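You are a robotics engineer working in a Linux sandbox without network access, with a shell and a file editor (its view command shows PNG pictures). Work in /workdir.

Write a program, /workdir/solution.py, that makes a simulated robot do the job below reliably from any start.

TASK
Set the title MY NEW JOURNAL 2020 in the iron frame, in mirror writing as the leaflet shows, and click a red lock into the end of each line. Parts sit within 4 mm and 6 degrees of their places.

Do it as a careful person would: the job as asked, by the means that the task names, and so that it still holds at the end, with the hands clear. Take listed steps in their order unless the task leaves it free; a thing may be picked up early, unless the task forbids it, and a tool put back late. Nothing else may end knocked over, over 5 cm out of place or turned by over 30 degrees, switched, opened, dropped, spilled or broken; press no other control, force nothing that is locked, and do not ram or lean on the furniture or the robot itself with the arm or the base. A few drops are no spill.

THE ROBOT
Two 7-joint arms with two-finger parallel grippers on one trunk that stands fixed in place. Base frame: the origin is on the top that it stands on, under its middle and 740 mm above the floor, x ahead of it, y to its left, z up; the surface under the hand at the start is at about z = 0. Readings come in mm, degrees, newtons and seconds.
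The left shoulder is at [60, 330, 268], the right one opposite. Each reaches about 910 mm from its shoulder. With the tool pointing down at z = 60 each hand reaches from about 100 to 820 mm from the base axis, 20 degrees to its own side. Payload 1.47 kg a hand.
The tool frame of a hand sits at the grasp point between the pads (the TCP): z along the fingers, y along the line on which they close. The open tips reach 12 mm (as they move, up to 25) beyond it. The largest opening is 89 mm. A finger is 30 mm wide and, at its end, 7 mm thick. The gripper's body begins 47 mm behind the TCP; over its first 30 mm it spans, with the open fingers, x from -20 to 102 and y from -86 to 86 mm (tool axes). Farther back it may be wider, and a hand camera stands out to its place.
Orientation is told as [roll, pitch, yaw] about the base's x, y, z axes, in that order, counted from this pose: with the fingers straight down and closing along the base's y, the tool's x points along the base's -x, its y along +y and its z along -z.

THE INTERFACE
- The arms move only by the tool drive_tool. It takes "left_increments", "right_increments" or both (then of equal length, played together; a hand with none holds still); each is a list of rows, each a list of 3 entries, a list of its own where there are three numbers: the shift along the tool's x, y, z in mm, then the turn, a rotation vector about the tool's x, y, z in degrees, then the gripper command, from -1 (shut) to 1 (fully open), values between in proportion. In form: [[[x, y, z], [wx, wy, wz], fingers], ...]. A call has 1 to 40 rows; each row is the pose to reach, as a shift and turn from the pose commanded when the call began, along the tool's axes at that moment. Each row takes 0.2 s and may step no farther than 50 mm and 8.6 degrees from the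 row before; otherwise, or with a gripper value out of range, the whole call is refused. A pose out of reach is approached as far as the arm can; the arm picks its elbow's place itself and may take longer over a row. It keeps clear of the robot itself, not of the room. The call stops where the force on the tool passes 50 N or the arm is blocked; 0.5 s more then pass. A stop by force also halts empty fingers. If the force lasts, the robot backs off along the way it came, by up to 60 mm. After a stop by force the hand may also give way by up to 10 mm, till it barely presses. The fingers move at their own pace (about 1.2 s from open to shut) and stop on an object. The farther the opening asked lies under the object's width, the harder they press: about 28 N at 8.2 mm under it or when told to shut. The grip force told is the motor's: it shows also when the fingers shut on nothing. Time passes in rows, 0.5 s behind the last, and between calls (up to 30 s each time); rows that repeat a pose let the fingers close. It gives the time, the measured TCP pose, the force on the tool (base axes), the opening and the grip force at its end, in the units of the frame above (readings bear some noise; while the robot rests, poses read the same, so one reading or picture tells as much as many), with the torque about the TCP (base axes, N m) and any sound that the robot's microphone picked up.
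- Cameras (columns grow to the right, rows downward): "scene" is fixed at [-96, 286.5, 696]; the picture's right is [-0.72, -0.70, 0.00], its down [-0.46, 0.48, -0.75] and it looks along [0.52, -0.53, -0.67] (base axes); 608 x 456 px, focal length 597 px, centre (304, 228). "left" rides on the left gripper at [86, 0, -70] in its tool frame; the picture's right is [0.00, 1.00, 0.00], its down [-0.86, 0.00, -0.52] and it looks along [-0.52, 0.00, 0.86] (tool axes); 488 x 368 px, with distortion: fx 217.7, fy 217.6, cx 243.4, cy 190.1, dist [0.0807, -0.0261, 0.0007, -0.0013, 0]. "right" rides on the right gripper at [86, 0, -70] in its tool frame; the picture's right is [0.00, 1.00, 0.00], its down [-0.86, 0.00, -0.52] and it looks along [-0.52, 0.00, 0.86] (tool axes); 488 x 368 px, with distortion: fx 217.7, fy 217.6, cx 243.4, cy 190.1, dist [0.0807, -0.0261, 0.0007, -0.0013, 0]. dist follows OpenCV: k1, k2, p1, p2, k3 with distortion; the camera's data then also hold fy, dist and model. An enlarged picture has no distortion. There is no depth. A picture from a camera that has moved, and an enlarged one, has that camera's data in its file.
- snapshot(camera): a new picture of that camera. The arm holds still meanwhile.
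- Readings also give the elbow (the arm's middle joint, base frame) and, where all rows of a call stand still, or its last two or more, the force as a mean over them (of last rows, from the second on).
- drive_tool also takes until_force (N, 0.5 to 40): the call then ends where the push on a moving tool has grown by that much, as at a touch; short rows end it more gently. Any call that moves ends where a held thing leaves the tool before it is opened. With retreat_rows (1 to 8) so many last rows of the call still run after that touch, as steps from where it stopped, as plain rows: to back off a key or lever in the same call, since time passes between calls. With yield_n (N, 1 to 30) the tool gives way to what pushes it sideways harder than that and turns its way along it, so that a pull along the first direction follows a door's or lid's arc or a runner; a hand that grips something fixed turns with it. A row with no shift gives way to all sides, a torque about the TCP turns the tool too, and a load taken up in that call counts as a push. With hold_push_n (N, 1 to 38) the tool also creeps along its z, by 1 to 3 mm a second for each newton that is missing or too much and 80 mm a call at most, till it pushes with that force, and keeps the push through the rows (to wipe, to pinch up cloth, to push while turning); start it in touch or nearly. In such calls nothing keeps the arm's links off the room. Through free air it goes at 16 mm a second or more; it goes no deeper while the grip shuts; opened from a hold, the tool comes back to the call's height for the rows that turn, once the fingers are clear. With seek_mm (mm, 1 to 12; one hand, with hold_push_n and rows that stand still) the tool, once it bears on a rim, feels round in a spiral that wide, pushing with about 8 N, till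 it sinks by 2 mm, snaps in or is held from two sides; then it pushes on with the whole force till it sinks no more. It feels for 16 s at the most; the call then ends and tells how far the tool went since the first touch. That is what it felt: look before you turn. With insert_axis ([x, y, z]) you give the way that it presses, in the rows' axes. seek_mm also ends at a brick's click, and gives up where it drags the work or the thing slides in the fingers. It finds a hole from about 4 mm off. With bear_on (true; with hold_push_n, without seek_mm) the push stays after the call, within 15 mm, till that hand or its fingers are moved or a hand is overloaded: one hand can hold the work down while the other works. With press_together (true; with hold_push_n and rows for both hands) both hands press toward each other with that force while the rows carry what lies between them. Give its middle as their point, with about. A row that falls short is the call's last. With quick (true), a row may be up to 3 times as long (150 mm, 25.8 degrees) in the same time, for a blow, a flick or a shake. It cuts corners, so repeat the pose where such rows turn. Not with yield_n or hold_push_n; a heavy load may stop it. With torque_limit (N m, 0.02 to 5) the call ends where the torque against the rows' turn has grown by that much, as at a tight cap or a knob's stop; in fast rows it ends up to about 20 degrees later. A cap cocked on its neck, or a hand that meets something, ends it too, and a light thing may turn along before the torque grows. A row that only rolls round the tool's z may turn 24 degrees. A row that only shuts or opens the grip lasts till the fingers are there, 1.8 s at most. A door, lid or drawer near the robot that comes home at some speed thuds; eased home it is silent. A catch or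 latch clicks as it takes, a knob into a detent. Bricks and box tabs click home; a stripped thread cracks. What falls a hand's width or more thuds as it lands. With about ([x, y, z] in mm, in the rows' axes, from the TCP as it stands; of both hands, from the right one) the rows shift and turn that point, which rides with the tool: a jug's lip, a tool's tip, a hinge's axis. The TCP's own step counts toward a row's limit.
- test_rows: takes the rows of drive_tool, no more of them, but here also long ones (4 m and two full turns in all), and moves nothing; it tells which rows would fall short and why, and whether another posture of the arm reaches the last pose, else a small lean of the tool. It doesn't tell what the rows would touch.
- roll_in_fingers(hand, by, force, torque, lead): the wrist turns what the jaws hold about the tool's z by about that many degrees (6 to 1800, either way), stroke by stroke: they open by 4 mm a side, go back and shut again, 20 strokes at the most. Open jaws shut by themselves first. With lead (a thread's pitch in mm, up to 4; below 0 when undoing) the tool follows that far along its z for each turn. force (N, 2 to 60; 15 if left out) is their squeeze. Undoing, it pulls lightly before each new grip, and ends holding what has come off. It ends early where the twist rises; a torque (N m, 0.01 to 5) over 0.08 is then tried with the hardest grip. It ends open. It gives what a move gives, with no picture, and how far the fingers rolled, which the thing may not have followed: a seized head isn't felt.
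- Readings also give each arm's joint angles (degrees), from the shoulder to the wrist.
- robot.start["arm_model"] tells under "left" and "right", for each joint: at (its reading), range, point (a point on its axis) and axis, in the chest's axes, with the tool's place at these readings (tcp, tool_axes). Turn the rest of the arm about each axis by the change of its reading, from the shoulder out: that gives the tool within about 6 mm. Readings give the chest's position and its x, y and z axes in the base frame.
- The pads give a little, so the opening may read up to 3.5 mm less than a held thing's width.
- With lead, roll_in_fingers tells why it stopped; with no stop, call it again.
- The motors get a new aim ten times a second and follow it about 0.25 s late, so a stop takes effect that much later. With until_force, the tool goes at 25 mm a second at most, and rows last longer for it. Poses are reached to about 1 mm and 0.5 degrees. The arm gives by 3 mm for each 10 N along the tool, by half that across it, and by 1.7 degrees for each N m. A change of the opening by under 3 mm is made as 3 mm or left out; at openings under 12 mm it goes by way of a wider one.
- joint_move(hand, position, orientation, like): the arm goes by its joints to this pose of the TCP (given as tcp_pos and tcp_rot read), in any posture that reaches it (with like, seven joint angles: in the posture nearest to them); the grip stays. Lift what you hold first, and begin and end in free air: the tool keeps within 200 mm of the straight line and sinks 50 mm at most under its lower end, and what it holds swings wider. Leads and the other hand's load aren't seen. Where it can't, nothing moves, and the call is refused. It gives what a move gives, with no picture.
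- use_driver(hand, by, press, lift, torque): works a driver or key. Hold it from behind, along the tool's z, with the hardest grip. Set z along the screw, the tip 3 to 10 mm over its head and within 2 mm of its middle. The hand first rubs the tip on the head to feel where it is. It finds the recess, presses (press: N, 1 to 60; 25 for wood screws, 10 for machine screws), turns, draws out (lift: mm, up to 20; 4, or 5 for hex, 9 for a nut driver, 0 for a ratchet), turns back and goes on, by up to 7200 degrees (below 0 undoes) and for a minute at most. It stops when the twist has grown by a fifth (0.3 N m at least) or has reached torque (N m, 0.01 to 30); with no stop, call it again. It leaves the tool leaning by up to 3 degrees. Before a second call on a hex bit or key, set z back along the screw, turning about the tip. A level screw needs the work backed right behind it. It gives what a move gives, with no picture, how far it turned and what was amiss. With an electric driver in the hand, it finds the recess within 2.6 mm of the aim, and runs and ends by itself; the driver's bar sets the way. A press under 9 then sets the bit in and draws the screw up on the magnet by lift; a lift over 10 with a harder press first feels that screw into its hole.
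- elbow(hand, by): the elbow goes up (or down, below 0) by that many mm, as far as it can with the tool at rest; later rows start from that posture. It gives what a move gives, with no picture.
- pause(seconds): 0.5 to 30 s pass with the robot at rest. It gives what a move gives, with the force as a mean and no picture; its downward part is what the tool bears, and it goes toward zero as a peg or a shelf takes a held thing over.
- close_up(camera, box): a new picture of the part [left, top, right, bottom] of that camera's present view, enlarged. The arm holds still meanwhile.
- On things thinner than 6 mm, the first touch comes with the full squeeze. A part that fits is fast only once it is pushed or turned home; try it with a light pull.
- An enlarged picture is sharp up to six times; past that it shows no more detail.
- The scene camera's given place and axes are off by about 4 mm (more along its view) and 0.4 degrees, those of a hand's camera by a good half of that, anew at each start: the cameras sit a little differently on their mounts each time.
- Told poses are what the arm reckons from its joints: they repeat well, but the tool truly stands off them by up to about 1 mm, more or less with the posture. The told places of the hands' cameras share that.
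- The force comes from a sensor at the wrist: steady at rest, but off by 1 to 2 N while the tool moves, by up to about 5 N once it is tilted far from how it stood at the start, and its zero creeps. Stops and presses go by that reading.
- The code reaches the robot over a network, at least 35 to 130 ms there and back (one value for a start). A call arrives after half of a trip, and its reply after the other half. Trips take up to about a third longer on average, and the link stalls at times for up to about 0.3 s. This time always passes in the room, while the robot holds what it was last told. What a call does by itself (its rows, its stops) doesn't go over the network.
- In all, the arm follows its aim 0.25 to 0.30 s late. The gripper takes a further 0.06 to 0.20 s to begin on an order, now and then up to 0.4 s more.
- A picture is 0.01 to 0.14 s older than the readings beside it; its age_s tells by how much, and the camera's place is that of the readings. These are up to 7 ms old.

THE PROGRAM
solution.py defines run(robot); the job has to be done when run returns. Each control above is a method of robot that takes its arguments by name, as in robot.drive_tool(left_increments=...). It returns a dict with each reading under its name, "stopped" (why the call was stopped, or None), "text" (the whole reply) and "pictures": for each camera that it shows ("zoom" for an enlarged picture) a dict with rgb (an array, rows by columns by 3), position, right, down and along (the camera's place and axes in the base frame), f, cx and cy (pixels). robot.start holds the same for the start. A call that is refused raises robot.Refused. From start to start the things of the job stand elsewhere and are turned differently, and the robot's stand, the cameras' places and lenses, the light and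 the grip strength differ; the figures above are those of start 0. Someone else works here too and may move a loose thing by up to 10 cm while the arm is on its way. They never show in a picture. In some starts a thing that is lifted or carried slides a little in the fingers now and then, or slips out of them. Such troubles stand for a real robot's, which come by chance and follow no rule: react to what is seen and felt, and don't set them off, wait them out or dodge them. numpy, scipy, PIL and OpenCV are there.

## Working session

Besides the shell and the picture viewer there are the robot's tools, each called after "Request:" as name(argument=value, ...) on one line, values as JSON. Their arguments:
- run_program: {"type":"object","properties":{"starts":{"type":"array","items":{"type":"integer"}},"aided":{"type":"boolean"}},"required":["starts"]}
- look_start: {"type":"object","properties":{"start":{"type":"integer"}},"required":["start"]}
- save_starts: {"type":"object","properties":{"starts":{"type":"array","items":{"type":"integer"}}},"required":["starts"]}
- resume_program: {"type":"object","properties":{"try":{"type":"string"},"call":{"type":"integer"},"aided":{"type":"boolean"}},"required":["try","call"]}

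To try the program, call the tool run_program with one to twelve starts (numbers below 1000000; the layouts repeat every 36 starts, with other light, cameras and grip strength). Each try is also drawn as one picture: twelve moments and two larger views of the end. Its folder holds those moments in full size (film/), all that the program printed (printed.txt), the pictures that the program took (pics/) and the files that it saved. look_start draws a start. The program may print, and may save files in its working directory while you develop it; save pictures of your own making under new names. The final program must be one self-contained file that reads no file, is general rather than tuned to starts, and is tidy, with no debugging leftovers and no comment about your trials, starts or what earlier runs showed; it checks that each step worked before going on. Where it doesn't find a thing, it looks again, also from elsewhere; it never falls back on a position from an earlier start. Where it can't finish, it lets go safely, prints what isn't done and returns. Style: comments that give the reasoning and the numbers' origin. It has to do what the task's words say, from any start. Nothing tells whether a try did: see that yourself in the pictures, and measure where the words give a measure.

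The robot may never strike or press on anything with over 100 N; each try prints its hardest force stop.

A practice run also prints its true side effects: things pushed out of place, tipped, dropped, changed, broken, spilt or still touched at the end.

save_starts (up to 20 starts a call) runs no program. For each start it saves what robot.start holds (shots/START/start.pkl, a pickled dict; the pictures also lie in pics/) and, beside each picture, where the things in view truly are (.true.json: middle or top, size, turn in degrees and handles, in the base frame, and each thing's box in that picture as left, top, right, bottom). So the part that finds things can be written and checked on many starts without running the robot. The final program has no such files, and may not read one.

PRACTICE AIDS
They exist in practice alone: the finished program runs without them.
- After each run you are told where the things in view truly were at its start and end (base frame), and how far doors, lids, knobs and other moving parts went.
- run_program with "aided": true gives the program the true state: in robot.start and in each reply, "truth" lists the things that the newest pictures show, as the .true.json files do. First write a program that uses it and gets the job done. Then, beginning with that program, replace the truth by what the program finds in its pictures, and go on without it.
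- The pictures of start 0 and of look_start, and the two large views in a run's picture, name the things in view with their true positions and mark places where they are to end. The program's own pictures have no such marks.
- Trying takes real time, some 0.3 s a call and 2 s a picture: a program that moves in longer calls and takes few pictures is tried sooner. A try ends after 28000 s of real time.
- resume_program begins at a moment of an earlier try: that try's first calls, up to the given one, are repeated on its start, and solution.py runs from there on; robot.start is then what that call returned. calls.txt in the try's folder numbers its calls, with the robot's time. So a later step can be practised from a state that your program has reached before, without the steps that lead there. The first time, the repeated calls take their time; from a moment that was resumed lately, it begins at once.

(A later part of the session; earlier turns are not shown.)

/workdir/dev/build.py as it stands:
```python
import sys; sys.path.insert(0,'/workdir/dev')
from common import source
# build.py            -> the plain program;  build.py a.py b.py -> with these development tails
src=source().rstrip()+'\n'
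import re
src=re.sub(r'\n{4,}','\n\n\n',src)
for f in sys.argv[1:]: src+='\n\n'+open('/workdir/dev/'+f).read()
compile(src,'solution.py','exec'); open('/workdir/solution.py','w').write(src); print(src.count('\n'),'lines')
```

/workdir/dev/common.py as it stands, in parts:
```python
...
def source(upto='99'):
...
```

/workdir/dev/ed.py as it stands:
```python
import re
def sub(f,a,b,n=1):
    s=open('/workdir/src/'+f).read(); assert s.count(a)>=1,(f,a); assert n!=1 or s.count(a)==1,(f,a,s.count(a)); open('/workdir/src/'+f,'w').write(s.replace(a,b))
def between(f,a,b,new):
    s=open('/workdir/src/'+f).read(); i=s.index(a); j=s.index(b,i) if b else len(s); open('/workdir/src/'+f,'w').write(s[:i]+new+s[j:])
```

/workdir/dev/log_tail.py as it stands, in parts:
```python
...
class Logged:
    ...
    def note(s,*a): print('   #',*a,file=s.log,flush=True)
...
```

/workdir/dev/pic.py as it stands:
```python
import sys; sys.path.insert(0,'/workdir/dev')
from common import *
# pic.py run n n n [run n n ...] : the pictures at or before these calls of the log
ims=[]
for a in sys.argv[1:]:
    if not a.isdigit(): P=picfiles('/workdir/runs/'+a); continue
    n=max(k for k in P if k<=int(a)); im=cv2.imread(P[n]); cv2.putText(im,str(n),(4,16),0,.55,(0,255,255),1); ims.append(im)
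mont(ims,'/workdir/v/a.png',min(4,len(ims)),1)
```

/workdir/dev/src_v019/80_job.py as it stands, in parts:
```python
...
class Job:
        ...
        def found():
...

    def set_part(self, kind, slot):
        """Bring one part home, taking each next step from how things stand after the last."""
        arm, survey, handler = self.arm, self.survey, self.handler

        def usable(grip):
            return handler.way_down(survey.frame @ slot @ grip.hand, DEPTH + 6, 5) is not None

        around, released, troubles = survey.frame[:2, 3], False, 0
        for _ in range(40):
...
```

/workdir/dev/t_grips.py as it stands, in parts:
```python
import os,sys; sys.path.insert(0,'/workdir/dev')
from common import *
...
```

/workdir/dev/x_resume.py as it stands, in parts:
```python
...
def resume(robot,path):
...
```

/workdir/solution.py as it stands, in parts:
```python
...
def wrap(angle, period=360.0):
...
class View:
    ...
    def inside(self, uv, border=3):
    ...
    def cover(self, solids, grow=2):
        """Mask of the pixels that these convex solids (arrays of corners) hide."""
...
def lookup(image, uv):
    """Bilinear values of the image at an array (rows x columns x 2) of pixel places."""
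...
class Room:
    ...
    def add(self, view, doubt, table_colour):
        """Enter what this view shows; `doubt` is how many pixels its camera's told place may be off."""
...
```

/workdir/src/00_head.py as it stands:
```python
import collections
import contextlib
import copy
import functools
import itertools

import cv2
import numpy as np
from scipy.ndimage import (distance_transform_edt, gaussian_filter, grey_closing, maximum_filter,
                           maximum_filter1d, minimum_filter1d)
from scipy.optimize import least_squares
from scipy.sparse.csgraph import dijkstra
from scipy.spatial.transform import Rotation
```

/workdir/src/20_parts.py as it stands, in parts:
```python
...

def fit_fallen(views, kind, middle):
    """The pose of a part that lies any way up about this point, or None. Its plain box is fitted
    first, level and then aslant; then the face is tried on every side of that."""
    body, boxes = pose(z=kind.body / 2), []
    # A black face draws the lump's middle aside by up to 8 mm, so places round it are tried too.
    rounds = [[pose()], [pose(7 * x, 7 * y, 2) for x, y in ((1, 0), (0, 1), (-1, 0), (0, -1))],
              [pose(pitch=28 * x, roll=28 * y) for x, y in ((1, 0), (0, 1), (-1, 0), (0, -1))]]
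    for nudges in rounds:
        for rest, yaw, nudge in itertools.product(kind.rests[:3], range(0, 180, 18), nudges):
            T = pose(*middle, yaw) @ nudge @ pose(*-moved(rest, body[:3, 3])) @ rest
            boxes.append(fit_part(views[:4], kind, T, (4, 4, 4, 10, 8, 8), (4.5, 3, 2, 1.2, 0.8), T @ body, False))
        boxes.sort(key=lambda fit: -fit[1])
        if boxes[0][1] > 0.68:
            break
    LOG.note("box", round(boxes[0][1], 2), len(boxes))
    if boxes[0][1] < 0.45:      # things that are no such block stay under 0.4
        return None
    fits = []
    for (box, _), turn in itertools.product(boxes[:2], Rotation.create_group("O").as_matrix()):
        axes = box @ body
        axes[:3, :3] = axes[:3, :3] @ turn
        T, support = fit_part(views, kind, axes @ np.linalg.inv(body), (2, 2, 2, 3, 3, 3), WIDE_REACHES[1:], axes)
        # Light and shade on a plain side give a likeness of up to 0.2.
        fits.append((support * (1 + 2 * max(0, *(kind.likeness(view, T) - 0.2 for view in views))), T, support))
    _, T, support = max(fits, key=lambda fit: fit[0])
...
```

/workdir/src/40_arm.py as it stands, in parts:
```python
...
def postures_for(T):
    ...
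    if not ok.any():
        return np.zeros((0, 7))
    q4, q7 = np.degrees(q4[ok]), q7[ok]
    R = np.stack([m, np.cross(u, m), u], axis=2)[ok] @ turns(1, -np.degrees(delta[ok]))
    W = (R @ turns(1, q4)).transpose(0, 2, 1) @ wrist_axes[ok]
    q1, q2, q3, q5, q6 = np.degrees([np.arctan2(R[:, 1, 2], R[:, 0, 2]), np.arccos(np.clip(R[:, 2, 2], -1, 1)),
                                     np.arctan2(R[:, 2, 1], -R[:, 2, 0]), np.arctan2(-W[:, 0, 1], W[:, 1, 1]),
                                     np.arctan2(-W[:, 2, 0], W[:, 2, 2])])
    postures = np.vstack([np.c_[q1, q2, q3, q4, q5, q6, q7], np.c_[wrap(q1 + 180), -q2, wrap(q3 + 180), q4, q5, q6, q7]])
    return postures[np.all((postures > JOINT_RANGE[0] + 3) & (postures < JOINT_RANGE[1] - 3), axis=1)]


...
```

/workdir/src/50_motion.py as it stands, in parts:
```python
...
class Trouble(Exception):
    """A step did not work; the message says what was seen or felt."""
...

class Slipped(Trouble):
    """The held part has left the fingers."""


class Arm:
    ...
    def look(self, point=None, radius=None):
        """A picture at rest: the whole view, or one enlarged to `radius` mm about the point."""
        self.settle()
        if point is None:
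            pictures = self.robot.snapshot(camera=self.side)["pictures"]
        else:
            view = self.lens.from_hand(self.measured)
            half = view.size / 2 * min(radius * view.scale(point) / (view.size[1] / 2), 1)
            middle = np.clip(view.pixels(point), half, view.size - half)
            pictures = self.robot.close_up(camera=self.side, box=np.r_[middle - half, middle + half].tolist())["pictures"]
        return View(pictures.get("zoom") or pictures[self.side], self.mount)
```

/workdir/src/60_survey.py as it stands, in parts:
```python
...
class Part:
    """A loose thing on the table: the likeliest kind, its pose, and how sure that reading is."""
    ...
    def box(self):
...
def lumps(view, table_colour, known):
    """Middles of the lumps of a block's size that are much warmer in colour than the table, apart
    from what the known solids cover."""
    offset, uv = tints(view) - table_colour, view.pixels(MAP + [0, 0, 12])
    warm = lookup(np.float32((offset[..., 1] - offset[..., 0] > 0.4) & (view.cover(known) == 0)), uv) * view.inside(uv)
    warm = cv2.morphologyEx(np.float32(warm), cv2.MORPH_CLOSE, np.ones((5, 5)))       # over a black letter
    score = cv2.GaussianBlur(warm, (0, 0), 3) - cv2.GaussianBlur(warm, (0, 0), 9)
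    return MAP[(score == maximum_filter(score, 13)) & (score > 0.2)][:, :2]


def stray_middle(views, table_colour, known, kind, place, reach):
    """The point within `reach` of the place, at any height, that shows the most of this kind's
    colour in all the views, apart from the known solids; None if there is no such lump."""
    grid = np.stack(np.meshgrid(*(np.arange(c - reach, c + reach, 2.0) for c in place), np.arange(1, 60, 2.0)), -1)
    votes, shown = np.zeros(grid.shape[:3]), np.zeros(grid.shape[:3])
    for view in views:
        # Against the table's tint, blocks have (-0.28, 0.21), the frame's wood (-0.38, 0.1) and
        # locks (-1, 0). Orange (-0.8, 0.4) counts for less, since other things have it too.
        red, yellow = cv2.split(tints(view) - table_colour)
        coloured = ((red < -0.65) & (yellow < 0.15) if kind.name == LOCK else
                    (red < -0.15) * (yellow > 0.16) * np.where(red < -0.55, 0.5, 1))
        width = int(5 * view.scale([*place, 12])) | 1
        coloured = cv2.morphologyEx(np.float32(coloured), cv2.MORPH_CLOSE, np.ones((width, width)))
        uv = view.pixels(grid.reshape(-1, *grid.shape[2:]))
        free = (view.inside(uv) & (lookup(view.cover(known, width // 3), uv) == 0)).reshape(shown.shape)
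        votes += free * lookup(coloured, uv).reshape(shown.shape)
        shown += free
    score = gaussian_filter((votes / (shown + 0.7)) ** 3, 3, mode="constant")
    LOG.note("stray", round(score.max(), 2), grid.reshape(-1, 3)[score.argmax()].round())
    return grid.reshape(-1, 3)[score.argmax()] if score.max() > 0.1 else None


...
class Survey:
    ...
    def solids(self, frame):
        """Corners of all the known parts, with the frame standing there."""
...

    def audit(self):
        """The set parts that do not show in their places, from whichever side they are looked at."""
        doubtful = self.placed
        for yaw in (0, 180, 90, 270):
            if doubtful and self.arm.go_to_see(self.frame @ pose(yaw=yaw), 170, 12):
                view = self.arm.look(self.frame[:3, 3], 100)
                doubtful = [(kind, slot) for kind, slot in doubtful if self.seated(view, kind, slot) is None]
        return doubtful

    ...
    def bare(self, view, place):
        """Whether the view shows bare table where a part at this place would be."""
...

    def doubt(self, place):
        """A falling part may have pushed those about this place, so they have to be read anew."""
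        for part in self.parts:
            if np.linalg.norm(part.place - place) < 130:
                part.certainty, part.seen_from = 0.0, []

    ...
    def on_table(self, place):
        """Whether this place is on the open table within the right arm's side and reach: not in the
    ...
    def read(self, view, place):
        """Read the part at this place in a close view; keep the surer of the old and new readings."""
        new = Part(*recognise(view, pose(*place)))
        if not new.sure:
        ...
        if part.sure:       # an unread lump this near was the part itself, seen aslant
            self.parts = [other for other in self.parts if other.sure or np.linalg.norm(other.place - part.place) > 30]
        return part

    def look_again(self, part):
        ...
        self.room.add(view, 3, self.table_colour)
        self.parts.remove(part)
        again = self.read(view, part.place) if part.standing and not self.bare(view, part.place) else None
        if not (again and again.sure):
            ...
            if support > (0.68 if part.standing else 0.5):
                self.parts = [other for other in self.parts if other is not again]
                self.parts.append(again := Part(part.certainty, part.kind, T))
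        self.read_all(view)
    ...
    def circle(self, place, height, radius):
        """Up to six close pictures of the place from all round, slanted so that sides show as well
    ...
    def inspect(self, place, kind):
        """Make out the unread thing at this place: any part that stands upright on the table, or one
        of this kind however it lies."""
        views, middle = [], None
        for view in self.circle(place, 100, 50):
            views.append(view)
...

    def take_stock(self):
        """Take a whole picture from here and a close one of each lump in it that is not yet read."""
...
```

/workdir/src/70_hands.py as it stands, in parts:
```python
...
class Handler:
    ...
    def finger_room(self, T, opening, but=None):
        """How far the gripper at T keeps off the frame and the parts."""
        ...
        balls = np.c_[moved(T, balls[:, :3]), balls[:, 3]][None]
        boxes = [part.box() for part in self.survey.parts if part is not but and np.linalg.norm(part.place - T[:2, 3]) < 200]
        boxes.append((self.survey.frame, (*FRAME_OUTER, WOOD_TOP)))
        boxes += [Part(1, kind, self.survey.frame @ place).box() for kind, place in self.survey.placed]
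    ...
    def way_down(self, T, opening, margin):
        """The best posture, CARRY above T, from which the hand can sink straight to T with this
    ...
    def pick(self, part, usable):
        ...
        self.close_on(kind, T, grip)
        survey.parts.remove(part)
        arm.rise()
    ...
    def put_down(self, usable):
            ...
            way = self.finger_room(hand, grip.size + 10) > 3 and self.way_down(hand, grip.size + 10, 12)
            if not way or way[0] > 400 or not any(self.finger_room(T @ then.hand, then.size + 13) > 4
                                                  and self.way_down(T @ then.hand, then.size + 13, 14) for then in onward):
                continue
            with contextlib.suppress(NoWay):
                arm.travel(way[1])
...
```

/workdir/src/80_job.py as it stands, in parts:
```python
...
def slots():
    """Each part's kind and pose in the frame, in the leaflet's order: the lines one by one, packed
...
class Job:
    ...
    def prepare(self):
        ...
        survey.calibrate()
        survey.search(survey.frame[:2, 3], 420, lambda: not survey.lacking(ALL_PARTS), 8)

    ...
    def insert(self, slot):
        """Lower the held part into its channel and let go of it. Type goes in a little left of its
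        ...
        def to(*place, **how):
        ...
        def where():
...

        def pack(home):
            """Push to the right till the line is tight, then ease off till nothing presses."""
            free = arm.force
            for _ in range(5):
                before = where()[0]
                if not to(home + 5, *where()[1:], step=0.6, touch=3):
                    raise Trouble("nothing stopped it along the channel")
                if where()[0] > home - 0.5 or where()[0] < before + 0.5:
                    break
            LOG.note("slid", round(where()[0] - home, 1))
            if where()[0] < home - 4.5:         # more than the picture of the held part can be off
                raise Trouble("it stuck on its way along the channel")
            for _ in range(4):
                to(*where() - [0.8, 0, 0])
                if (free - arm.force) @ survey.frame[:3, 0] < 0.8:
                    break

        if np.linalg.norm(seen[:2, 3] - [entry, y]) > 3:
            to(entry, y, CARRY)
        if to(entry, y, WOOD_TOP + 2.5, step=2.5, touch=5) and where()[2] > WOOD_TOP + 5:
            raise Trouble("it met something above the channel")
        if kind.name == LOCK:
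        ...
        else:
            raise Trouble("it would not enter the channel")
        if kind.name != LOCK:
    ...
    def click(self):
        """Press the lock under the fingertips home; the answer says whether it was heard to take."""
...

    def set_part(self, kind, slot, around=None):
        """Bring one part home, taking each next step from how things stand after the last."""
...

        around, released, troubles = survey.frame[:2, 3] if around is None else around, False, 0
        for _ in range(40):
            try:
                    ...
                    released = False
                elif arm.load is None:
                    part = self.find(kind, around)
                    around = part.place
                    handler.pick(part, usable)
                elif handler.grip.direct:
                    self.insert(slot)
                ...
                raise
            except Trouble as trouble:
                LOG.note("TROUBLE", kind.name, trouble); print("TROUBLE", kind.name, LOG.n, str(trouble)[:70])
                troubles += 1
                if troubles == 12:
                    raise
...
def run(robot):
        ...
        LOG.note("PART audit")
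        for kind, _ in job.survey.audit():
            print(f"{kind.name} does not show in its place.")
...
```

View /workdir/v/a.png

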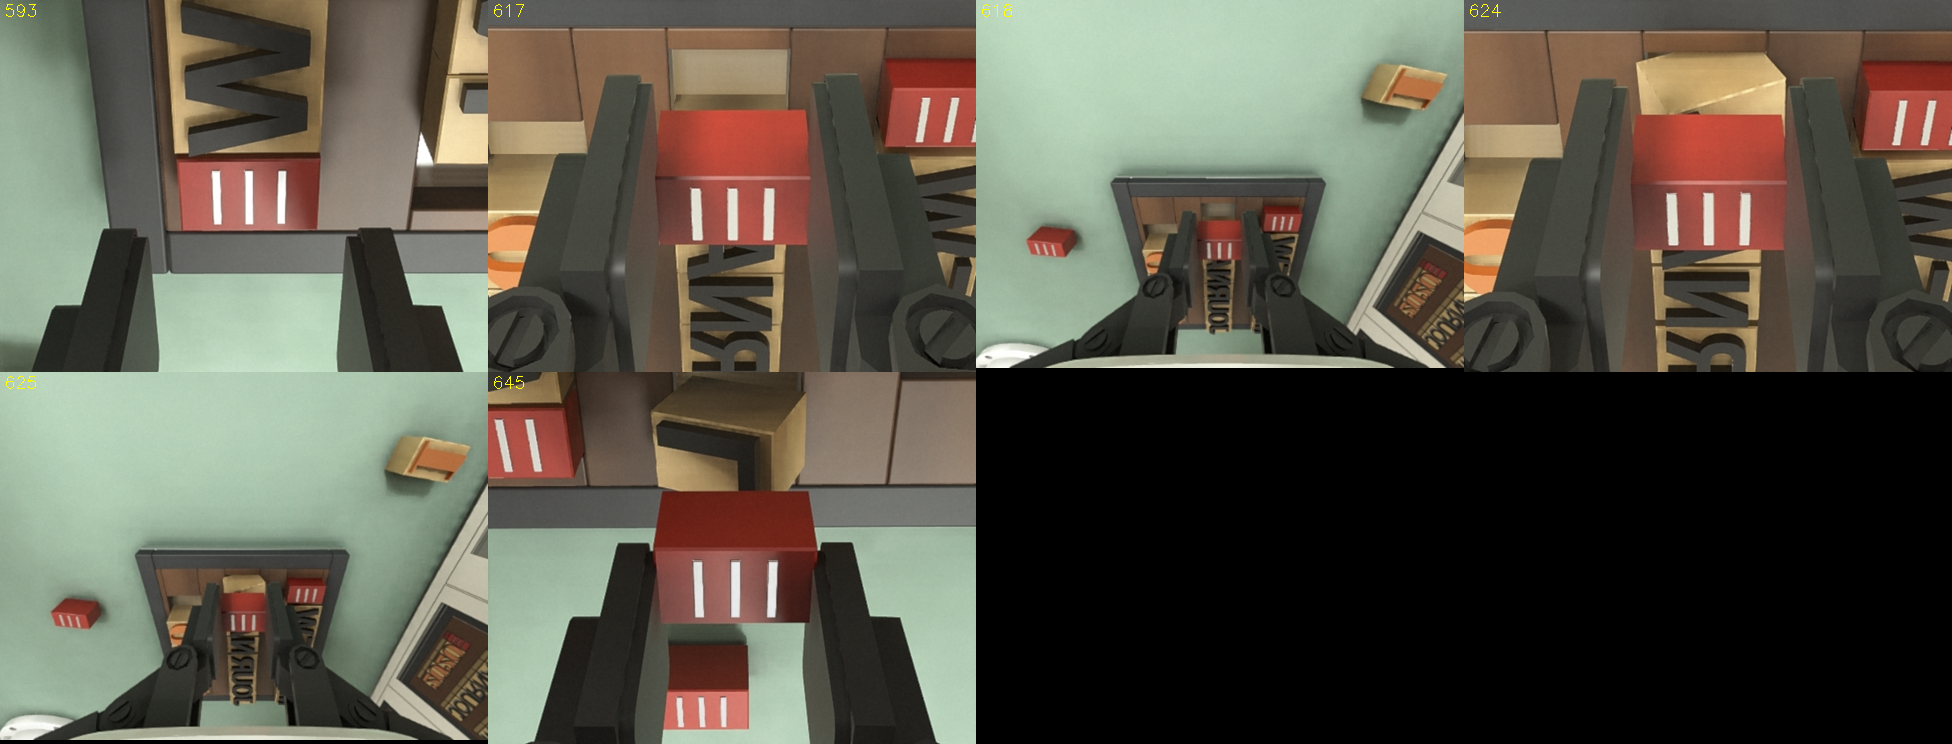

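```bash
cd /workdir; cat > /tmp/e.py <<'E'
import sys; sys.path.insert(0,'/workdir/dev')
from ed import *
sub('50_motion.py','''class Slipped(Trouble):''','''class Misfit(Trouble):
    """The channel does not feel as it should."""


class Slipped(Trouble):''')
between('80_job.py','''        def pack(home):''','''        if np.linalg.norm(seen[:2, 3]''','''        def pack(home):
            """Push to the right till the line is tight, then ease off till nothing presses: a part
            that is lifted under a push drags its neighbour out."""
            free = arm.force
            for _ in range(5):
                before = where()[0]
                touched = to(home + 9, *where()[1:], step=0.6, touch=3)     # the arm gives up to 4 mm
                if not touched or where()[0] > home - 0.5 or where()[0] < before + 0.5:
                    break
            short = home - where()[0]
            LOG.note("slid", round(-short, 1))
            for _ in range(7):
                to(*where() - [0.8, 0, 0])
                if (free - arm.force) @ survey.frame[:3, 0] < 0.8:
                    break
            if not touched:
                raise Misfit("nothing stopped it along the channel")
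            if short > 4.5:         # more than the picture of the held part can be off
                raise Misfit("it stuck on its way along the channel")

''')
sub('80_job.py','raise Trouble("it met something above','raise Misfit("it met something above')
sub('80_job.py','raise Trouble("it would not enter','raise Misfit("it would not enter')
sub('80_job.py','''    def set_part(self''','''    def mend(self, slot):
        """Set the last part in this slot's line again if it has been knocked out of its place."""
        placed = self.survey.placed
        last = [entry for entry in placed if entry[1][1, 3] == slot[1, 3]][-1:]
        if self.survey.audit(last):
            placed[:] = [entry for entry in placed if entry is not last[0]]
            self.set_part(*last[0])

    def set_part(self''')
sub('80_job.py','''        around, released, troubles = survey.frame[:2, 3] if around is None else around, False, 0
''','''        around, released, misfit, troubles = survey.frame[:2, 3] if around is None else around, False, False, 0
''')
sub('80_job.py','''                elif arm.load is None:
                    part =''','''                elif arm.load is None:
                    if misfit:
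                        misfit = False
                        self.mend(slot)
                    part =''')
sub('80_job.py','''                troubles += 1
''','''                troubles, misfit = troubles + 1, misfit or isinstance(trouble, Misfit)
''')
sub('60_survey.py','''    def audit(self):
        """The set parts that do not show in their places, from whichever side they are looked at."""
        doubtful = self.placed
''','''    def audit(self, doubtful):
        """Those of these set parts that do not show in their places, from whichever side."""
''')
sub('80_job.py','job.survey.audit()','job.survey.audit(job.survey.placed)')
E
python3 /tmp/e.py; cat dev/x_resume.py; sed -n 815,830p runs/024_start50/log.txt | cut -c1-150; grep -h "# slid" runs/024*/log.txt | awk '{print $3}' | sort -n | uniq -c | tr '\n' ' ' | tr -s ' '
```

```text
import pickle
def resume(robot,path):
    st=pickle.load(open(path,'rb'))
    J=Job.__new__(Job); J.robot=robot; J.room=Room(); J.room.__dict__.update(st['room'])
    s0=pickle.load(open('/workdir/shots/0/start.pkl','rb'))
    start=dict(robot.start); start['pictures']={**s0['pictures'],**start.get('pictures',{})}; robot.start=start
    J.arm=Arm(robot,'right',J.room); J.arm.mount=st['mount']; J.survey=Survey(J.arm,J.room); J.handler=Handler(J.arm,J.survey)
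    J.arm.opening=J.arm.width
    S=J.survey; S.frame=st['frame']; S.parts=[Part(c,KINDS[n],T) for c,n,T in st['parts']]; S.placed=[(KINDS[n],T) for n,T in st.get('placed',[])]; S.table_colour=st['tint']
    J.arm.planner.note_other_arm(np.array(robot.start['left_joint angles']))
    return J
631 drive t972 [335.3,44.7,36.5] [-0.1,0.0,-89.8] F[0.6,0.1,0.6] w26.1 by[-0.0,0.0,5.0] q[52,18,2,130,-1,33,-36] STOP touch
632 drive t974 [335.3,44.7,36.4] [-0.1,0.0,-89.8] F[0.8,0.3,0.0] w36.0 by[-0.0,0.0,-0.0] q[52,18,2,130,-1,33,-36]
633 drive t975 [334.9,44.0,70.1] [-0.1,0.0,-89.8] F[0.5,-0.1,-0.3] w36.0 by[-0.0,0.0,-33.5] q[51,13,2,129,-1,38,-36]
634 drive t976 [335.0,44.1,69.9] [-0.1,0.0,-89.8] F[0.5,-0.1,-0.3] w38.9 by[-0.0,0.0,-0.0] q[51,13,2,129,-1,38,-36]
635 joint t981 [187.2,-75.6,80.5] [0.0,-0.2,79.3] F[0.7,0.1,-0.1] w38.9 q[55,-21,9,165,6,36,160] dq[-3,0,3,0,2,0,-1]
636 test_ every row is in reach
637 pause t982 [187.2,-75.5,80.4] [0.0,-0.2,79.4] F[0.7,0.0,0.0] w38.9
638 close
639 drive t984 [186.1,-75.7,68.4] [0.1,0.0,80.4] F[0.6,0.2,0.0] w38.9 by[-0.5,0.5,12.0] q[52,-18,13,166,8,33,158]
640 drive t987 [186.1,-75.2,36.3] [0.1,0.0,80.4] F[0.5,0.2,-0.1] w38.9 by[0.0,0.0,32.0] q[51,-10,14,166,6,24,159]
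641 drive t989 [186.0,-75.2,36.3] [0.1,0.0,80.4] F[0.6,0.2,0.2] w26.1 by[-0.0,0.0,-0.0] q[51,-10,14,166,6,24,159]
642 drive t990 [186.1,-75.2,80.0] [0.1,0.0,80.3] F[0.8,0.2,-0.3] w26.1 by[-0.0,-0.0,-44.0] q[52,-21,14,165,8,36,157]
643 joint t992 [326.2,-35.2,79.9] [0.1,-0.1,90.0] F[0.7,0.1,-0.1] w26.1 q[48,1,0,143,0,36,138] dq[-1,0,1,0,0,0,0]
644 pause t993 [325.8,-34.6,80.6] [0.2,-0.1,90.0] F[0.6,0.0,-0.2] w26.1
645 close
   # held 0.65 [ 0.6 -0.1  0.4] [-0. -1. -0.]
 1 -2.0 1 -1.7 2 -1.4 3 -1.3 2 -1.1 3 -1.0 1 -0.9 1 -0.8 2 -0.7 5 -0.6 8 -0.5 12 -0.4 11 -0.3 5 -0.2 7 -0.1 2 -0.0 8 0.0 12 0.1 12 0.2 7 0.3 7 0.4 8 0.5 6 0.6 8 0.7 6 0.8 2 0.9 1 1.0 2 1.2 2 1.5 2 1.7 3 1.9 2 2.1 1 2.7 1 2.9 1 3.0 1 3.2 
```

```bash
cd /workdir; tail -2 runs/024_start50/log.txt | cut -c1-120; tail -1 runs/024_start50/calls.txt; cat > dev/x_mend.py <<'E'
def run(robot):
    global JOB
    job=JOB=resume(robot,'/workdir/runs/024_start50/end.pkl')
    for s in slots()[-2:]:
        LOG.note('PART',s[0].name); job.set_part(*s)
    print([k.name for k,_ in job.survey.audit(job.survey.placed)])
E
python3 dev/build.py x_resume.py x_mend.py log_tail.py
```

```text
767 drive t1146 [200.2,-75.9,36.2] [0.0,0.0,90.2] F[0.6,0.5,-0.1] w36.0 by[-0.0,0.0,-0.0] q[39,-10,25,165,10,24,144]
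768 drive t1148 [199.6,-75.8,70.3] [0.0,-0.1,90.2] F[0.5,0.2,-0.5] w36.0 by[-0.0,0.0,-33.8] q[40,-18,24,164,13,33,141]
768 1147.7 s drive_tool
1950 lines
```

Request:
resume_program(try="024_start50", call=768)

```text
start 50: the program ran to its end; ended at 1664 s after 326 calls; force stops 0; side effects: none; picture: runs/025_start50/film.png
truly, at the start (base frame, mm): iron type frame middle [325.0, -120.0, 9.0], turned -90.0 degrees; letter m block middle [175.0, -193.0, 12.0], turned 150.0 degrees; letter y block middle [438.0, -49.0, 12.0], turned -122.0 degrees; letter n block middle [433.0, 83.0, 12.0], turned -133.0 degrees; letter e block middle [232.0, 70.0, 12.0], turned 172.0 degrees; letter w block middle [163.0, -115.0, 12.0], turned -132.0 degrees; letter j block middle [189.0, 1.0, 12.0], turned 98.0 degrees; letter o block middle [344.0, 121.0, 12.0], turned -45.0 degrees; letter u block middle [421.0, -401.0, 12.0], turned -90.0 degrees; letter r block middle [416.0, 185.0, 12.0], turned -158.0 degrees; letter n block middle [283.0, 30.0, 12.0], turned -170.0 degrees; letter a block middle [335.0, -337.0, 12.0], turned 71.0 degrees; letter l block middle [89.0, -83.0, 12.0], turned 88.0 degrees; figure two block middle [192.0, -262.0, 12.0], turned 71.0 degrees; figure nought block middle [355.0, -254.0, 12.0], turned 131.0 degrees; figure two block middle [103.0, -30.0, 12.0], turned -112.0 degrees
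truly, at the end (base frame, mm): iron type frame middle [325.0, -120.0, 9.0], turned -90.0 degrees; letter m block middle [372.0, -184.0, 20.0], turned -90.0 degrees; letter y block middle [372.0, -162.0, 20.0], turned -90.0 degrees; star block middle [372.0, -141.0, 20.0], turned 90.0 degrees; letter n block middle [325.0, -109.0, 20.0], turned 90.0 degrees; letter e block middle [372.0, -101.0, 20.0], turned -90.0 degrees; letter w block middle [372.0, -77.0, 20.0], turned -90.0 degrees; letter j block middle [325.0, -190.0, 20.0], turned -90.0 degrees; letter o block middle [325.0, -171.0, 20.0], turned 90.0 degrees; letter u block middle [325.0, -150.0, 20.0], turned -90.0 degrees; letter r block middle [325.0, -130.0, 20.0], turned -90.0 degrees; letter n block middle [372.0, -121.0, 20.0], turned 90.0 degrees; letter a block middle [325.0, -89.0, 20.0], turned -90.0 degrees; letter l block middle [325.0, -69.0, 20.0], turned -90.0 degrees; figure two block middle [278.0, -166.0, 20.0], turned -90.0 degrees; figure nought block middle [278.0, -142.0, 20.0], turned -90.0 degrees
TROUBLE # 14 it met something above the channel
TROUBLE # 20 it met something above the channel
[]
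calls 326 real 419 s cpu 58
```

```bash
cd /workdir; grep "#" runs/025_start50/log.txt | cut -c1-170 | head -70; python3 dev/pic.py 025_start50 2000
```

```text
   # PART #
   # held 0.73 [ 0.4 -0.1  0.2] [ 0. -0. -0.]
   # frame 0.89 [0.4 0.1 0. ]
   # seen [-1.1 -0.1  0.4] 0.1
   # TROUBLE # it met something above the channel
   # held 0.74 [ 0.4 -0.1  0.1] [-0. -0. -0.]
   # frame 0.91 [0.5 0.3 0.1]
   # seen [-1.4  1.  -0.1] 0.1
   # TROUBLE # it met something above the channel
   # seated L 0.09 [-1.6 -0.1  0. ]
   # seated L 0.09 [ 1.4 -0.5  0.1]
   # seated L 0.1 [ 1.   0.6 -0.1]
   # seated L 0.06 [ 0.5 -0.1 -0.1]
   # stray 0.36 [326. -47.  21.]
   # stray 0.32 [328. -47.  19.]
   # stray 0.43 [326. -47.  17.]
   # stray 0.5 [328. -49.  19.]
   # stray 0.56 [326. -49.  19.]
   # stray 0.51 [326. -51.  15.]
   # box 0.44 270
   # stray 0.11 [330. 221.   5.]
   # stray 0.17 [320. 223.   5.]
   # stray 0.15 [320. 221.   5.]
   # stray 0.19 [320. 221.   5.]
   # box 0.41 270
   # stray 0.15 [396. 223.   7.]
   # stray 0.19 [398. 223.   7.]
   # stray 0.2 [398. 225.   7.]
   # stray 0.2 [398. 225.   7.]
   # stray 0.19 [396. 225.   7.]
   # box 0.43 270
   # stray 0.12 [215. 223.   7.]
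   # stray 0.16 [217. 223.   9.]
   # stray 0.16 [215. 225.   7.]
   # stray 0.16 [215. 225.   7.]
   # stray 0.16 [215. 223.   7.]
   # box 0.44 270
   # stray 0.35 [328. -47.  19.]
   # stray 0.32 [326. -47.  19.]
   # stray 0.43 [326. -47.  17.]
   # stray 0.5 [328. -49.  19.]
   # stray 0.56 [326. -49.  19.]
   # stray 0.51 [326. -51.  15.]
   # box 0.45 270
   # fallen [(0.64, 0.31), (0.48, 0.33), (0.45, 0.27), (0.42, 0.29), (0.4, 0.24)] [326. -51.  15.] [331.7 -49.9  20.1] [-0.   -0.07  1.  ]
   # refit 0.57
   # held 0.79 [ 1.3 -0.1  0.3] [-0. -1.  0.]
   # frame 0.98 [-0.1  0.3 -0.2]
   # seen [0.4 1.  0.7] -0.2
   # down 0 0 11.5
   # slid 1.1
   # floor 8.8
   # seated L 0.67 [-0.4  0.2  0.3]
   # held 0.85 [ 2.5  0.1 -0.8] [-0. -2.  0.]
   # frame 0.99 [-0.1  0.4 -0.1]
   # seen [ 2.1  0.  -1. ] -0.1
   # slid 3.6
   # down 0 0 11.5
   # floor 9.3
   # seated # 0.66 [-0.3 -0.   1.4]
   # top 1.5
   # pressed [-6.3 -7.8 30.9] 1
   # PART #
   # held 0.74 [-2.4 -0.1 -0.9] [ 0. -0. -0.]
   # frame 0.95 [0.3 0.  0.2]
   # seen [-4.1  0.7 -0.8] -0.1
   # slid -1.7
   # down 0 0 11.5
   # floor 8.4
   # seated # 0.61 [-1.7 -0.   0.6]
```

View /workdir/runs/025_start50/film.png

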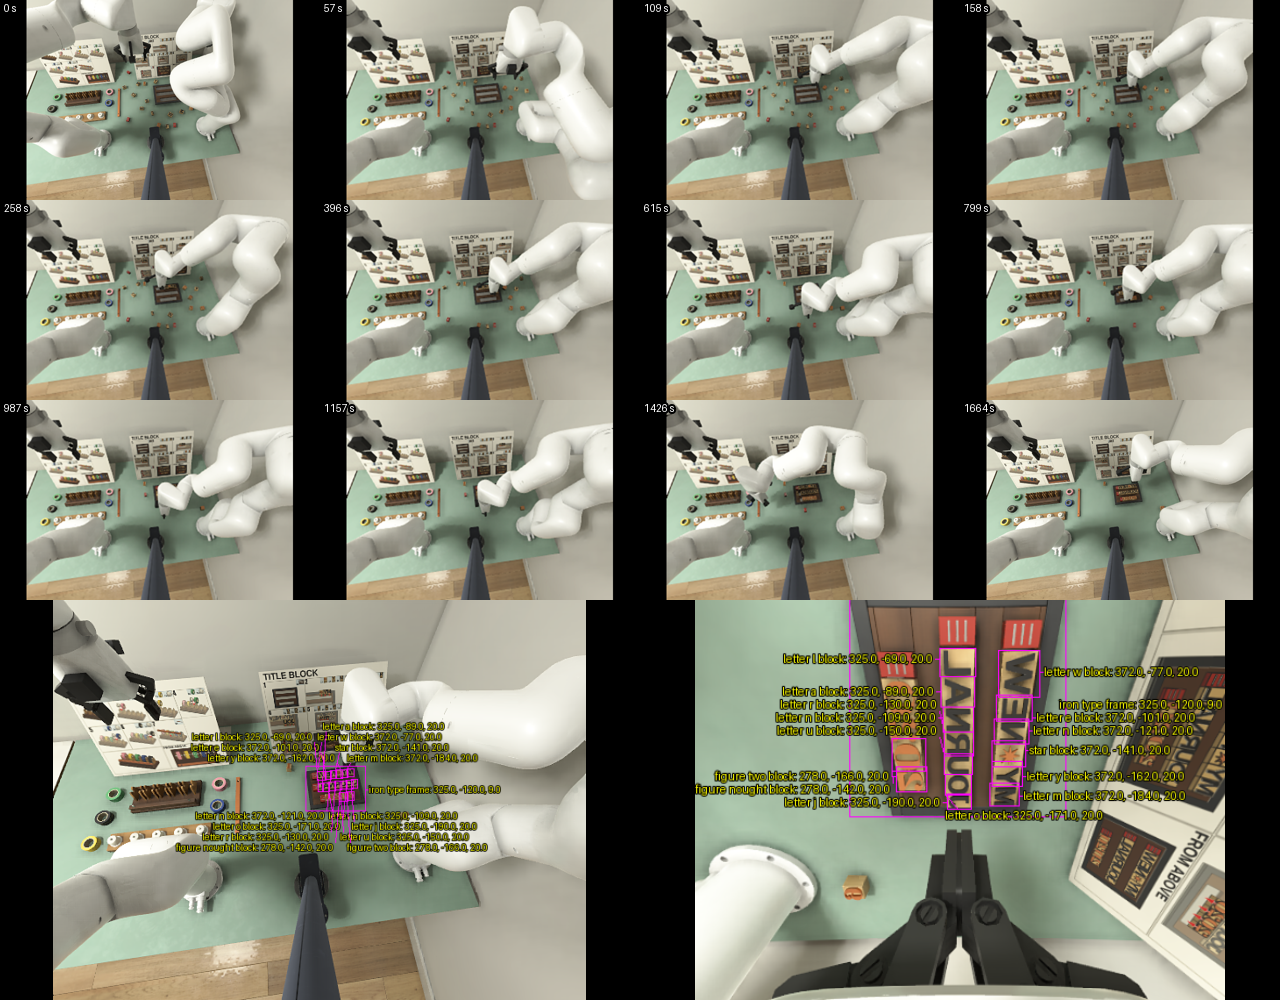

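```bash
cd /workdir; for f in runs/02[2-5]*/log.txt; do grep -E "# (stray|box|fallen|PART)" $f | awk -v f=${f:5:11} '/PART/{p=$3} /stray/{s=$3; w=$0; sub(/.*\[/,"[",w)} /box/{printf "%s %s stray %s box %s n%s %s\n",f,p,s,$3,$4,w} /fallen/{print "      ->",substr($0,13,28)}'; done | paste -s -d'\n' | sed ':a;N;$!ba;s/\n      ->/ ->/g'
```

```text
      -> 0.73 30 [(1.08, 0.62), (1.07 -> 0.79 30 [(1.42, 0.59), (1.42 -> 0.83 30 [(0.75, 0.75), (0.75 -> 0.72 150 [(0.63, 0.47), (0.6 -> 0.28 150 [(0.65, 0.16), (0.6 -> 0.28 150 [(0.66, 0.2), (0.65 -> 0.3 150 [(0.73, 0.23), (0.7, -> 0.27 150 [(0.82, 0.32), (0.7 -> 0.27 150 [(0.78, 0.25), (0.7 -> 0.34 150 [(0.65, 0.28), (0.6 -> 0.31 150 [(0.51, 0.16), (0.4 -> 0.33 150 [(0.57, 0.15), (0.5 -> 0.41 150 [(0.7, 0.25), (0.68 -> 0.3 150 [(0.51, 0.21), (0.51 -> 0.75 150 [(0.61, 0.45), (0.6 -> 0.27 150 [(0.66, 0.17), (0.6 -> 0.3 150 [(0.63, 0.25), (0.56 -> 0.27 150 [(0.49, 0.13), (0.4 -> 0.29 150 [(0.66, 0.17), (0.6 -> 0.37 150 [(0.58, 0.25), (0.5 -> 0.42 150 [(0.44, 0.36), (0.4 -> 0.37 150 [(0.67, 0.17), (0.6 -> 0.4 150 [(0.44, 0.3), (0.43, -> 0.72 150 [(0.61, 0.61), (0.6 -> 0.84 30 [(1.03, 0.67), (1.02
023_start41 R stray 0.41 box 0.68 n150 [ 359. -237.    9.] -> [(1.5, 0.7), (1.49, 0.69), (
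023_start41 L stray 0.34 box 0.47 n150 [ 364. -589.    7.] -> [(1.39, 0.64), (0.65, 0.59),
023_start41 L stray 0.35 box 0.79 n30 [ 371. -625.    7.] -> [(1.56, 0.69), (1.55, 0.69),
023_start41 O stray 0.27 box 0.38 n150 [ 467. -390.    9.]
023_start41 O stray 0.27 box 0.39 n150 [ 467. -390.    9.]
023_start43 N stray 0.51 box 0.56 n150 [ 280. -158.   19.] -> [(0.58, 0.3), (0.45, 0.4), (
023_start43 N stray 0.51 box 0.57 n150 [ 280. -158.   19.] -> [(0.41, 0.41), (0.41, 0.41),
023_start43 # stray 0.51 box 0.67 n150 [ 431. -107.   13.] -> [(0.62, 0.62), (0.62, 0.62),
023_start43 # stray 0.42 box 0.71 n30 [ 365. -284.    9.] -> [(1.42, 0.61), (1.42, 0.61),
023_start43 O stray 0.56 box 0.75 n30 [ 286. -192.   29.] -> [(1.38, 0.64), (1.38, 0.63),
023_start44 2 stray 0.64 box 0.72 n30 [309. -72.  23.] -> [(0.58, 0.58), (0.58, 0.58),
023_start44 2 stray 0.53 box 0.74 n30 [427.  33.   9.] -> [(0.95, 0.62), (0.94, 0.62),
023_start44 # stray 0.47 box 0.78 n30 [112. 175.  11.] -> [(0.75, 0.75), (0.75, 0.75),
023_start44 # stray 0.54 box 0.78 n30 [155. 110.  11.] -> [(1.67, 0.72), (1.67, 0.72),
023_start45 # stray 0.54 box 0.86 n30 [ 392. -138.   19.] -> [(0.8, 0.8), (0.8, 0.8), (0.
023_start45 # stray 0.54 box 0.92 n30 [ 215. -130.   11.] -> [(0.8, 0.8), (0.8, 0.8), (0.
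023_start45 # stray 0.53 box 0.77 n30 [ 217. -130.   15.] -> [(1.35, 0.67), (1.34, 0.66),
023_start45 L stray 0.46 box 0.57 n150 [318. -68.  21.] -> [(1.04, 0.53), (1.04, 0.55),
023_start45 0 stray 0.59 box 0.85 n30 [112. 133.  13.] -> [(1.71, 0.74), (1.7, 0.73), 
023_start48 0 stray 0.63 box 0.81 n30 [ 510. -266.   13.] -> [(1.05, 0.72), (0.99, 0.7), 
023_start48 0 stray 0.57 box 0.79 n30 [ 397. -134.   11.] -> [(0.86, 0.65), (0.85, 0.66),
023_start48 2 stray 0.49 box 0.51 n150 [214. -66.   9.] -> [(0.85, 0.69), (0.85, 0.69),
023_start48 2 stray 0.66 box 0.76 n30 [ 120. -626.   13.] -> [(0.7, 0.65), (0.69, 0.64), 
025_start50 # stray 0.51 box 0.44 n270 [326. -51.  15.]
025_start50 # stray 0.19 box 0.41 n270 [320. 221.   5.]
025_start50 # stray 0.19 box 0.43 n270 [396. 225.   7.]
025_start50 # stray 0.16 box 0.44 n270 [215. 223.   7.]
025_start50 # stray 0.51 box 0.45 n270 [326. -51.  15.] -> [(0.64, 0.31), (0.48, 0.33),
```

```bash
cd /workdir; cat > /tmp/e.py <<'E'
import sys; sys.path.insert(0,'/workdir/dev')
from ed import *
sub('60_survey.py','''    """The point within `reach` of the place, at any height, that shows the most of this kind's
    colour in all the views, apart from the known solids; None if there is no such lump."""''','''    """The point within `reach` of the place, at any height, that shows the most of this kind's
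    colour in all the views, apart from the known solids: (how much, point). A whole part gives
    0.3 to 0.7, the table and the frame under 0.1."""''')
sub('60_survey.py','''    return grid.reshape(-1, 3)[score.argmax()] if score.max() > 0.1 else None''','''    return score.max(), grid.reshape(-1, 3)[score.argmax()]''')
between('60_survey.py','''        views, middle = [], None
''','''    def take_stock''','''        views, colour, middle = [], 0.0, None
        for view in self.circle(place, 100, 50):
            views.append(view)
            if len(views) > 1:
                colour, middle = stray_middle(views, self.table_colour, self.solids(self.frame), kind, place, 30)
            spot = middle[:2] if colour > 0.1 else place
            if self.on_table(spot) and not self.bare(view, spot):
                part = self.read(view, spot)
                if part.sure and np.linalg.norm(part.place - spot) < 9:
                    return
            if len(views) > 1 and colour <= 0.1:
                return
        # A part that is half sunk in a channel shows few edges; a lump that is weak in colour needs more.
        T = fit_fallen(views, kind, middle, 0.42 if colour > 0.3 else 0.55) if colour > 0.1 else None
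        if T is not None:
            self.parts = [part for part in self.parts if part.sure or np.linalg.norm(part.place - middle[:2]) > 30]
            self.parts.append(Part(1.0, kind, T))

    def inspect_frame(self, kind):
        """Look for a part of this kind that has fallen on the frame, or close by it."""
        place = self.frame[:2, 3]
        views = list(itertools.islice(self.circle(place, 190, 135), 4))
        colour, middle = stray_middle(views, self.table_colour, self.solids(self.frame), kind, place, 126)
        if colour > 0.1:
            self.inspect(middle[:2], kind)

''')
sub('20_parts.py','''def fit_fallen(views, kind, middle):
    """The pose of a part that lies any way up about this point, or None. Its plain box is fitted
    first, level and then aslant; then the face is tried on every side of that."""''','''def fit_fallen(views, kind, middle, least):
    """The pose of a part that lies any way up about this point, or None unless this share of its
    edges is found. Its plain box is fitted first, level and then aslant; then the face is tried on
    every side of that."""''')
sub('20_parts.py','''    if boxes[0][1] < 0.45:      # things that are no such block stay under 0.4
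''','''    if boxes[0][1] < least:
''')
sub('80_job.py','''    def set_part(self, kind, slot, around=None):''','''    def set_part(self, kind, slot):''')
sub('80_job.py','survey.frame[:2, 3] if around is None else around,','survey.frame[:2, 3],')
sub('80_job.py','''                LOG.note("TROUBLE", kind.name, trouble); print("TROUBLE", kind.name, LOG.n, str(trouble)[:70])
''','''                LOG.note("TROUBLE", kind.name, trouble)
                print(f"Setback with {kind.name} at {arm.reading['time_s']:.0f} s: {trouble}.")
''')
sub('80_job.py','''    global JOB
    job = JOB = Job(robot)
    todo = slots()
''','''    job, todo = Job(robot), slots()
    LOG.note(globals().update(JOB=job))
''')
s=open('/workdir/src/00_head.py').read()
open('/workdir/src/00_head.py','w').write('''"""Set MY * NEW / JOURNAL / 2020 in the iron frame in mirror writing, and lock each line.

The right arm does the work; the left one is folded away.

1. The hand camera finds the frame and is calibrated on it. Where it sees bare table, the arm may
   go; the rest counts as wall or leaflet.
2. Each block is told by the outline of its raised face, which also gives its turn.
3. In the leaflet's order, each part is looked at again, taken from above by its head and foot
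   sides, measured in the fingers, lowered into its channel and slid to the right till it touches.
   One that cannot be taken that way is first moved to free table and stood upright there.
4. Each lock is pressed with the shut fingertips till it is heard to click.

Every step is checked by sight or touch, and the next one follows from how things then stand.
Lengths are in mm, angles in degrees and forces in N; poses are 4x4 matrices.
"""
'''+s)
E
python3 /tmp/e.py; cat dev/build.py
```

```text
import sys; sys.path.insert(0,'/workdir/dev')
from common import source
# build.py            -> the plain program;  build.py a.py b.py -> with these development tails
src=source().rstrip()+'\n'
import re
src=re.sub(r'\n{4,}','\n\n\n',src)
for f in sys.argv[1:]: src+='\n\n'+open('/workdir/dev/'+f).read()
compile(src,'solution.py','exec'); open('/workdir/solution.py','w').write(src); print(src.count('\n'),'lines')
```

```bash
cd /workdir; cat > dev/build.py <<'E'
import sys,re; sys.path.insert(0,'/workdir/dev')
from common import source
# build.py            -> the plain program;  build.py a.py b.py -> with these development tails
src=source().rstrip()+'\n'
src=re.sub(r'\n{4,}','\n\n\n',src)
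if len(sys.argv)==1: src=re.sub(r'(?m)^ *LOG\.note\(.*\n','',src); assert 'LOG' not in src and 'JOB' not in src
for f in sys.argv[1:]: src+='\n\n'+open('/workdir/dev/'+f).read()
compile(src,'solution.py','exec'); open('/workdir/solution.py','w').write(src); print(src.count('\n'),'lines')
E
python3 dev/build.py; python3 -m pyflakes solution.py 2>&1 | head; awk 'length>118{print FILENAME":"NR": "length}' solution.py; grep -n -B3 "^# -----" solution.py | head -60; python3 - <<'E'
import ast,re
s=open('/workdir/solution.py').read(); t=ast.parse(s)
names=set()
for n in ast.walk(t):
    if isinstance(n,(ast.FunctionDef,ast.ClassDef)): names.add(n.name)
    if isinstance(n,ast.Name) and isinstance(n.ctx,ast.Store): names.add(n.id)
    if isinstance(n,ast.Attribute) and isinstance(n.ctx,ast.Store): names.add(n.attr)
    if isinstance(n,ast.alias): names.add(n.asname or n.name)
print([n for n in names if len(re.findall(r'\b'+n+r'\b',s))<2])
# locals stored but never loaded
for f in ast.walk(t):
    if isinstance(f,ast.FunctionDef):
        st={n.id for n in ast.walk(f) if isinstance(n,ast.Name) and isinstance(n.ctx,ast.Store)}|{a.arg for a in f.args.args}
        ld={n.id for n in ast.walk(f) if isinstance(n,ast.Name) and isinstance(n.ctx,ast.Load)}
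        if st-ld-{'_','self'}: print(f.name,st-ld-{'_','self'})
E
```

```text
1885 lines
python3.13: No module named pyflakes
solution.py:748: 121
solution.py:1077: 122
solution.py:1106: 119
solution.py:1275: 119
solution.py:1471: 125
solution.py:1609: 123
28-from scipy.spatial.transform import Rotation
29-
30-
31:# ---------------------------------------------------------------- geometry
--
77-    return pose(*reading[side + "_tcp_pos"], *reading[side + "_tcp_rot"][::-1])
78-
79-
80:# ---------------------------------------------------------------- pictures
--
213-    return params, support
214-
215-
216:# ---------------------------------------------------------------- the parts
--
465-    return best
466-
467-
468:# ---------------------------------------------------------------- the iron frame
--
550-    return best
551-
552-
553:# ---------------------------------------------------------------- the room
--
624-                       np.hypot(slope, np.maximum(z - LEAFLET_TOP, 0))], axis=0)
625-
626-
627:# ---------------------------------------------------------------- the arm's shape and postures
--
778-    return postures[np.linalg.norm(postures - like, axis=1).argmin()] if len(postures) else None
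779-
780-
781:# ---------------------------------------------------------------- keeping clear
--
907-        return low * max(path[:, 2].max() - 100, 0)
908-
909-
910:# ---------------------------------------------------------------- moving
--
1078-        return View(pictures.get("zoom") or pictures[self.side], self.mount)
1079-
1080-
1081:# ---------------------------------------------------------------- finding things
--
1396-                tries -= 1
1397-
1398-
1399:# ---------------------------------------------------------------- taking parts up and putting them down
--
1656-        return T
1657-
1658-
1659:# ---------------------------------------------------------------- the job
['run']
```

```bash
cd /workdir; cat > /tmp/e.py <<'E'
import sys; sys.path.insert(0,'/workdir/dev')
from ed import *
sub('40_arm.py','''    postures = np.vstack([np.c_[q1, q2, q3, q4, q5, q6, q7], np.c_[wrap(q1 + 180), -q2, wrap(q3 + 180), q4, q5, q6, q7]])''','''    postures = np.vstack([np.c_[q1, q2, q3, q4, q5, q6, q7],
                          np.c_[wrap(q1 + 180), -q2, wrap(q3 + 180), q4, q5, q6, q7]])''')
sub('50_motion.py','''            pictures = self.robot.close_up(camera=self.side, box=np.r_[middle - half, middle + half].tolist())["pictures"]''','''            box = np.r_[middle - half, middle + half].tolist()
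            pictures = self.robot.close_up(camera=self.side, box=box)["pictures"]''')
sub('60_survey.py','''    warm = lookup(np.float32((offset[..., 1] - offset[..., 0] > 0.4) & (view.cover(known) == 0)), uv) * view.inside(uv)
''','''    warm = (offset[..., 1] - offset[..., 0] > 0.4) & (view.cover(known) == 0)
    warm = lookup(np.float32(warm), uv) * view.inside(uv)
''')
sub('60_survey.py','''            self.parts = [other for other in self.parts if other.sure or np.linalg.norm(other.place - part.place) > 30]
''','''            self.forget_unread(part.place)
''')
sub('60_survey.py','''            self.parts = [part for part in self.parts if part.sure or np.linalg.norm(part.place - middle[:2]) > 30]
''','''            self.forget_unread(middle[:2])
''')
sub('60_survey.py','''    def doubt(self, place):''','''    def forget_unread(self, place):
        self.parts = [part for part in self.parts if part.sure or np.linalg.norm(part.place - place) > 30]

    def forget(self, gone):
        self.parts = [part for part in self.parts if part is not gone]

    def doubt(self, place):''')
sub('60_survey.py','''        self.parts.remove(part)
''','''        self.forget(part)
''')
sub('60_survey.py','''                self.parts = [other for other in self.parts if other is not again]
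''','''                self.forget(again)
''')
sub('70_hands.py','survey.parts.remove(part)','survey.forget(part)')
sub('70_hands.py','''        boxes = [part.box() for part in self.survey.parts if part is not but and np.linalg.norm(part.place - T[:2, 3]) < 200]''','''        boxes = [part.box() for part in self.survey.parts
                 if part is not but and np.linalg.norm(part.place - T[:2, 3]) < 200]''')
sub('70_hands.py','''            if not way or way[0] > 400 or not any(self.finger_room(T @ then.hand, then.size + 13) > 4
                                                  and self.way_down(T @ then.hand, then.size + 13, 14) for then in onward):
                continue
''','''            if not way or way[0] > 400:
                continue
            if not any(self.finger_room(T @ then.hand, then.size + 13) > 4
                       and self.way_down(T @ then.hand, then.size + 13, 14) for then in onward):
                continue
''')
sub('80_job.py','    except Trouble as trouble:\n        print(f"Stopped','    except (Trouble, robot.Refused) as trouble:\n        print(f"Stopped')
E
python3 /tmp/e.py; python3 dev/build.py; awk 'length>118{print FILENAME":"NR": "length}' solution.py; tail -40 solution.py
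```

```text
1897 lines
                    handler.pick(part, usable)
                elif handler.grip.direct:
                    self.insert(slot)
                    released = True
                else:
                    handler.put_down(usable)
            except Lost:
                raise
            except Trouble as trouble:
                print(f"Setback with {kind.name} at {arm.reading['time_s']:.0f} s: {trouble}.")
                troubles, misfit = troubles + 1, misfit or isinstance(trouble, Misfit)
                if troubles == 12:
                    raise
                if isinstance(trouble, Slipped):
                    around, released = arm.measured[:2, 3], False
                    survey.doubt(around)
                elif arm.load is not None and troubles % 2 == 0:      # a fresh grip may do better
                    handler.grip = handler.grip._replace(direct=False)
        raise Trouble("it took too many steps")

    def withdraw(self):
        """Stand whatever is still held on the table, and lift the hand clear."""
        with contextlib.suppress(Trouble):
            self.arm.rise()
            if self.arm.load is not None:
                self.handler.put_down(lambda grip: True)


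def run(robot):
    job, todo = Job(robot), slots()
    try:
        job.prepare()
        while todo:
            job.set_part(*todo[0])
            del todo[0]
        for kind, _ in job.survey.audit(job.survey.placed):
            print(f"{kind.name} does not show in its place.")
    except (Trouble, robot.Refused) as trouble:
        print(f"Stopped: {trouble}. Not set:", *(kind.name for kind, _ in todo))
        job.withdraw()
```

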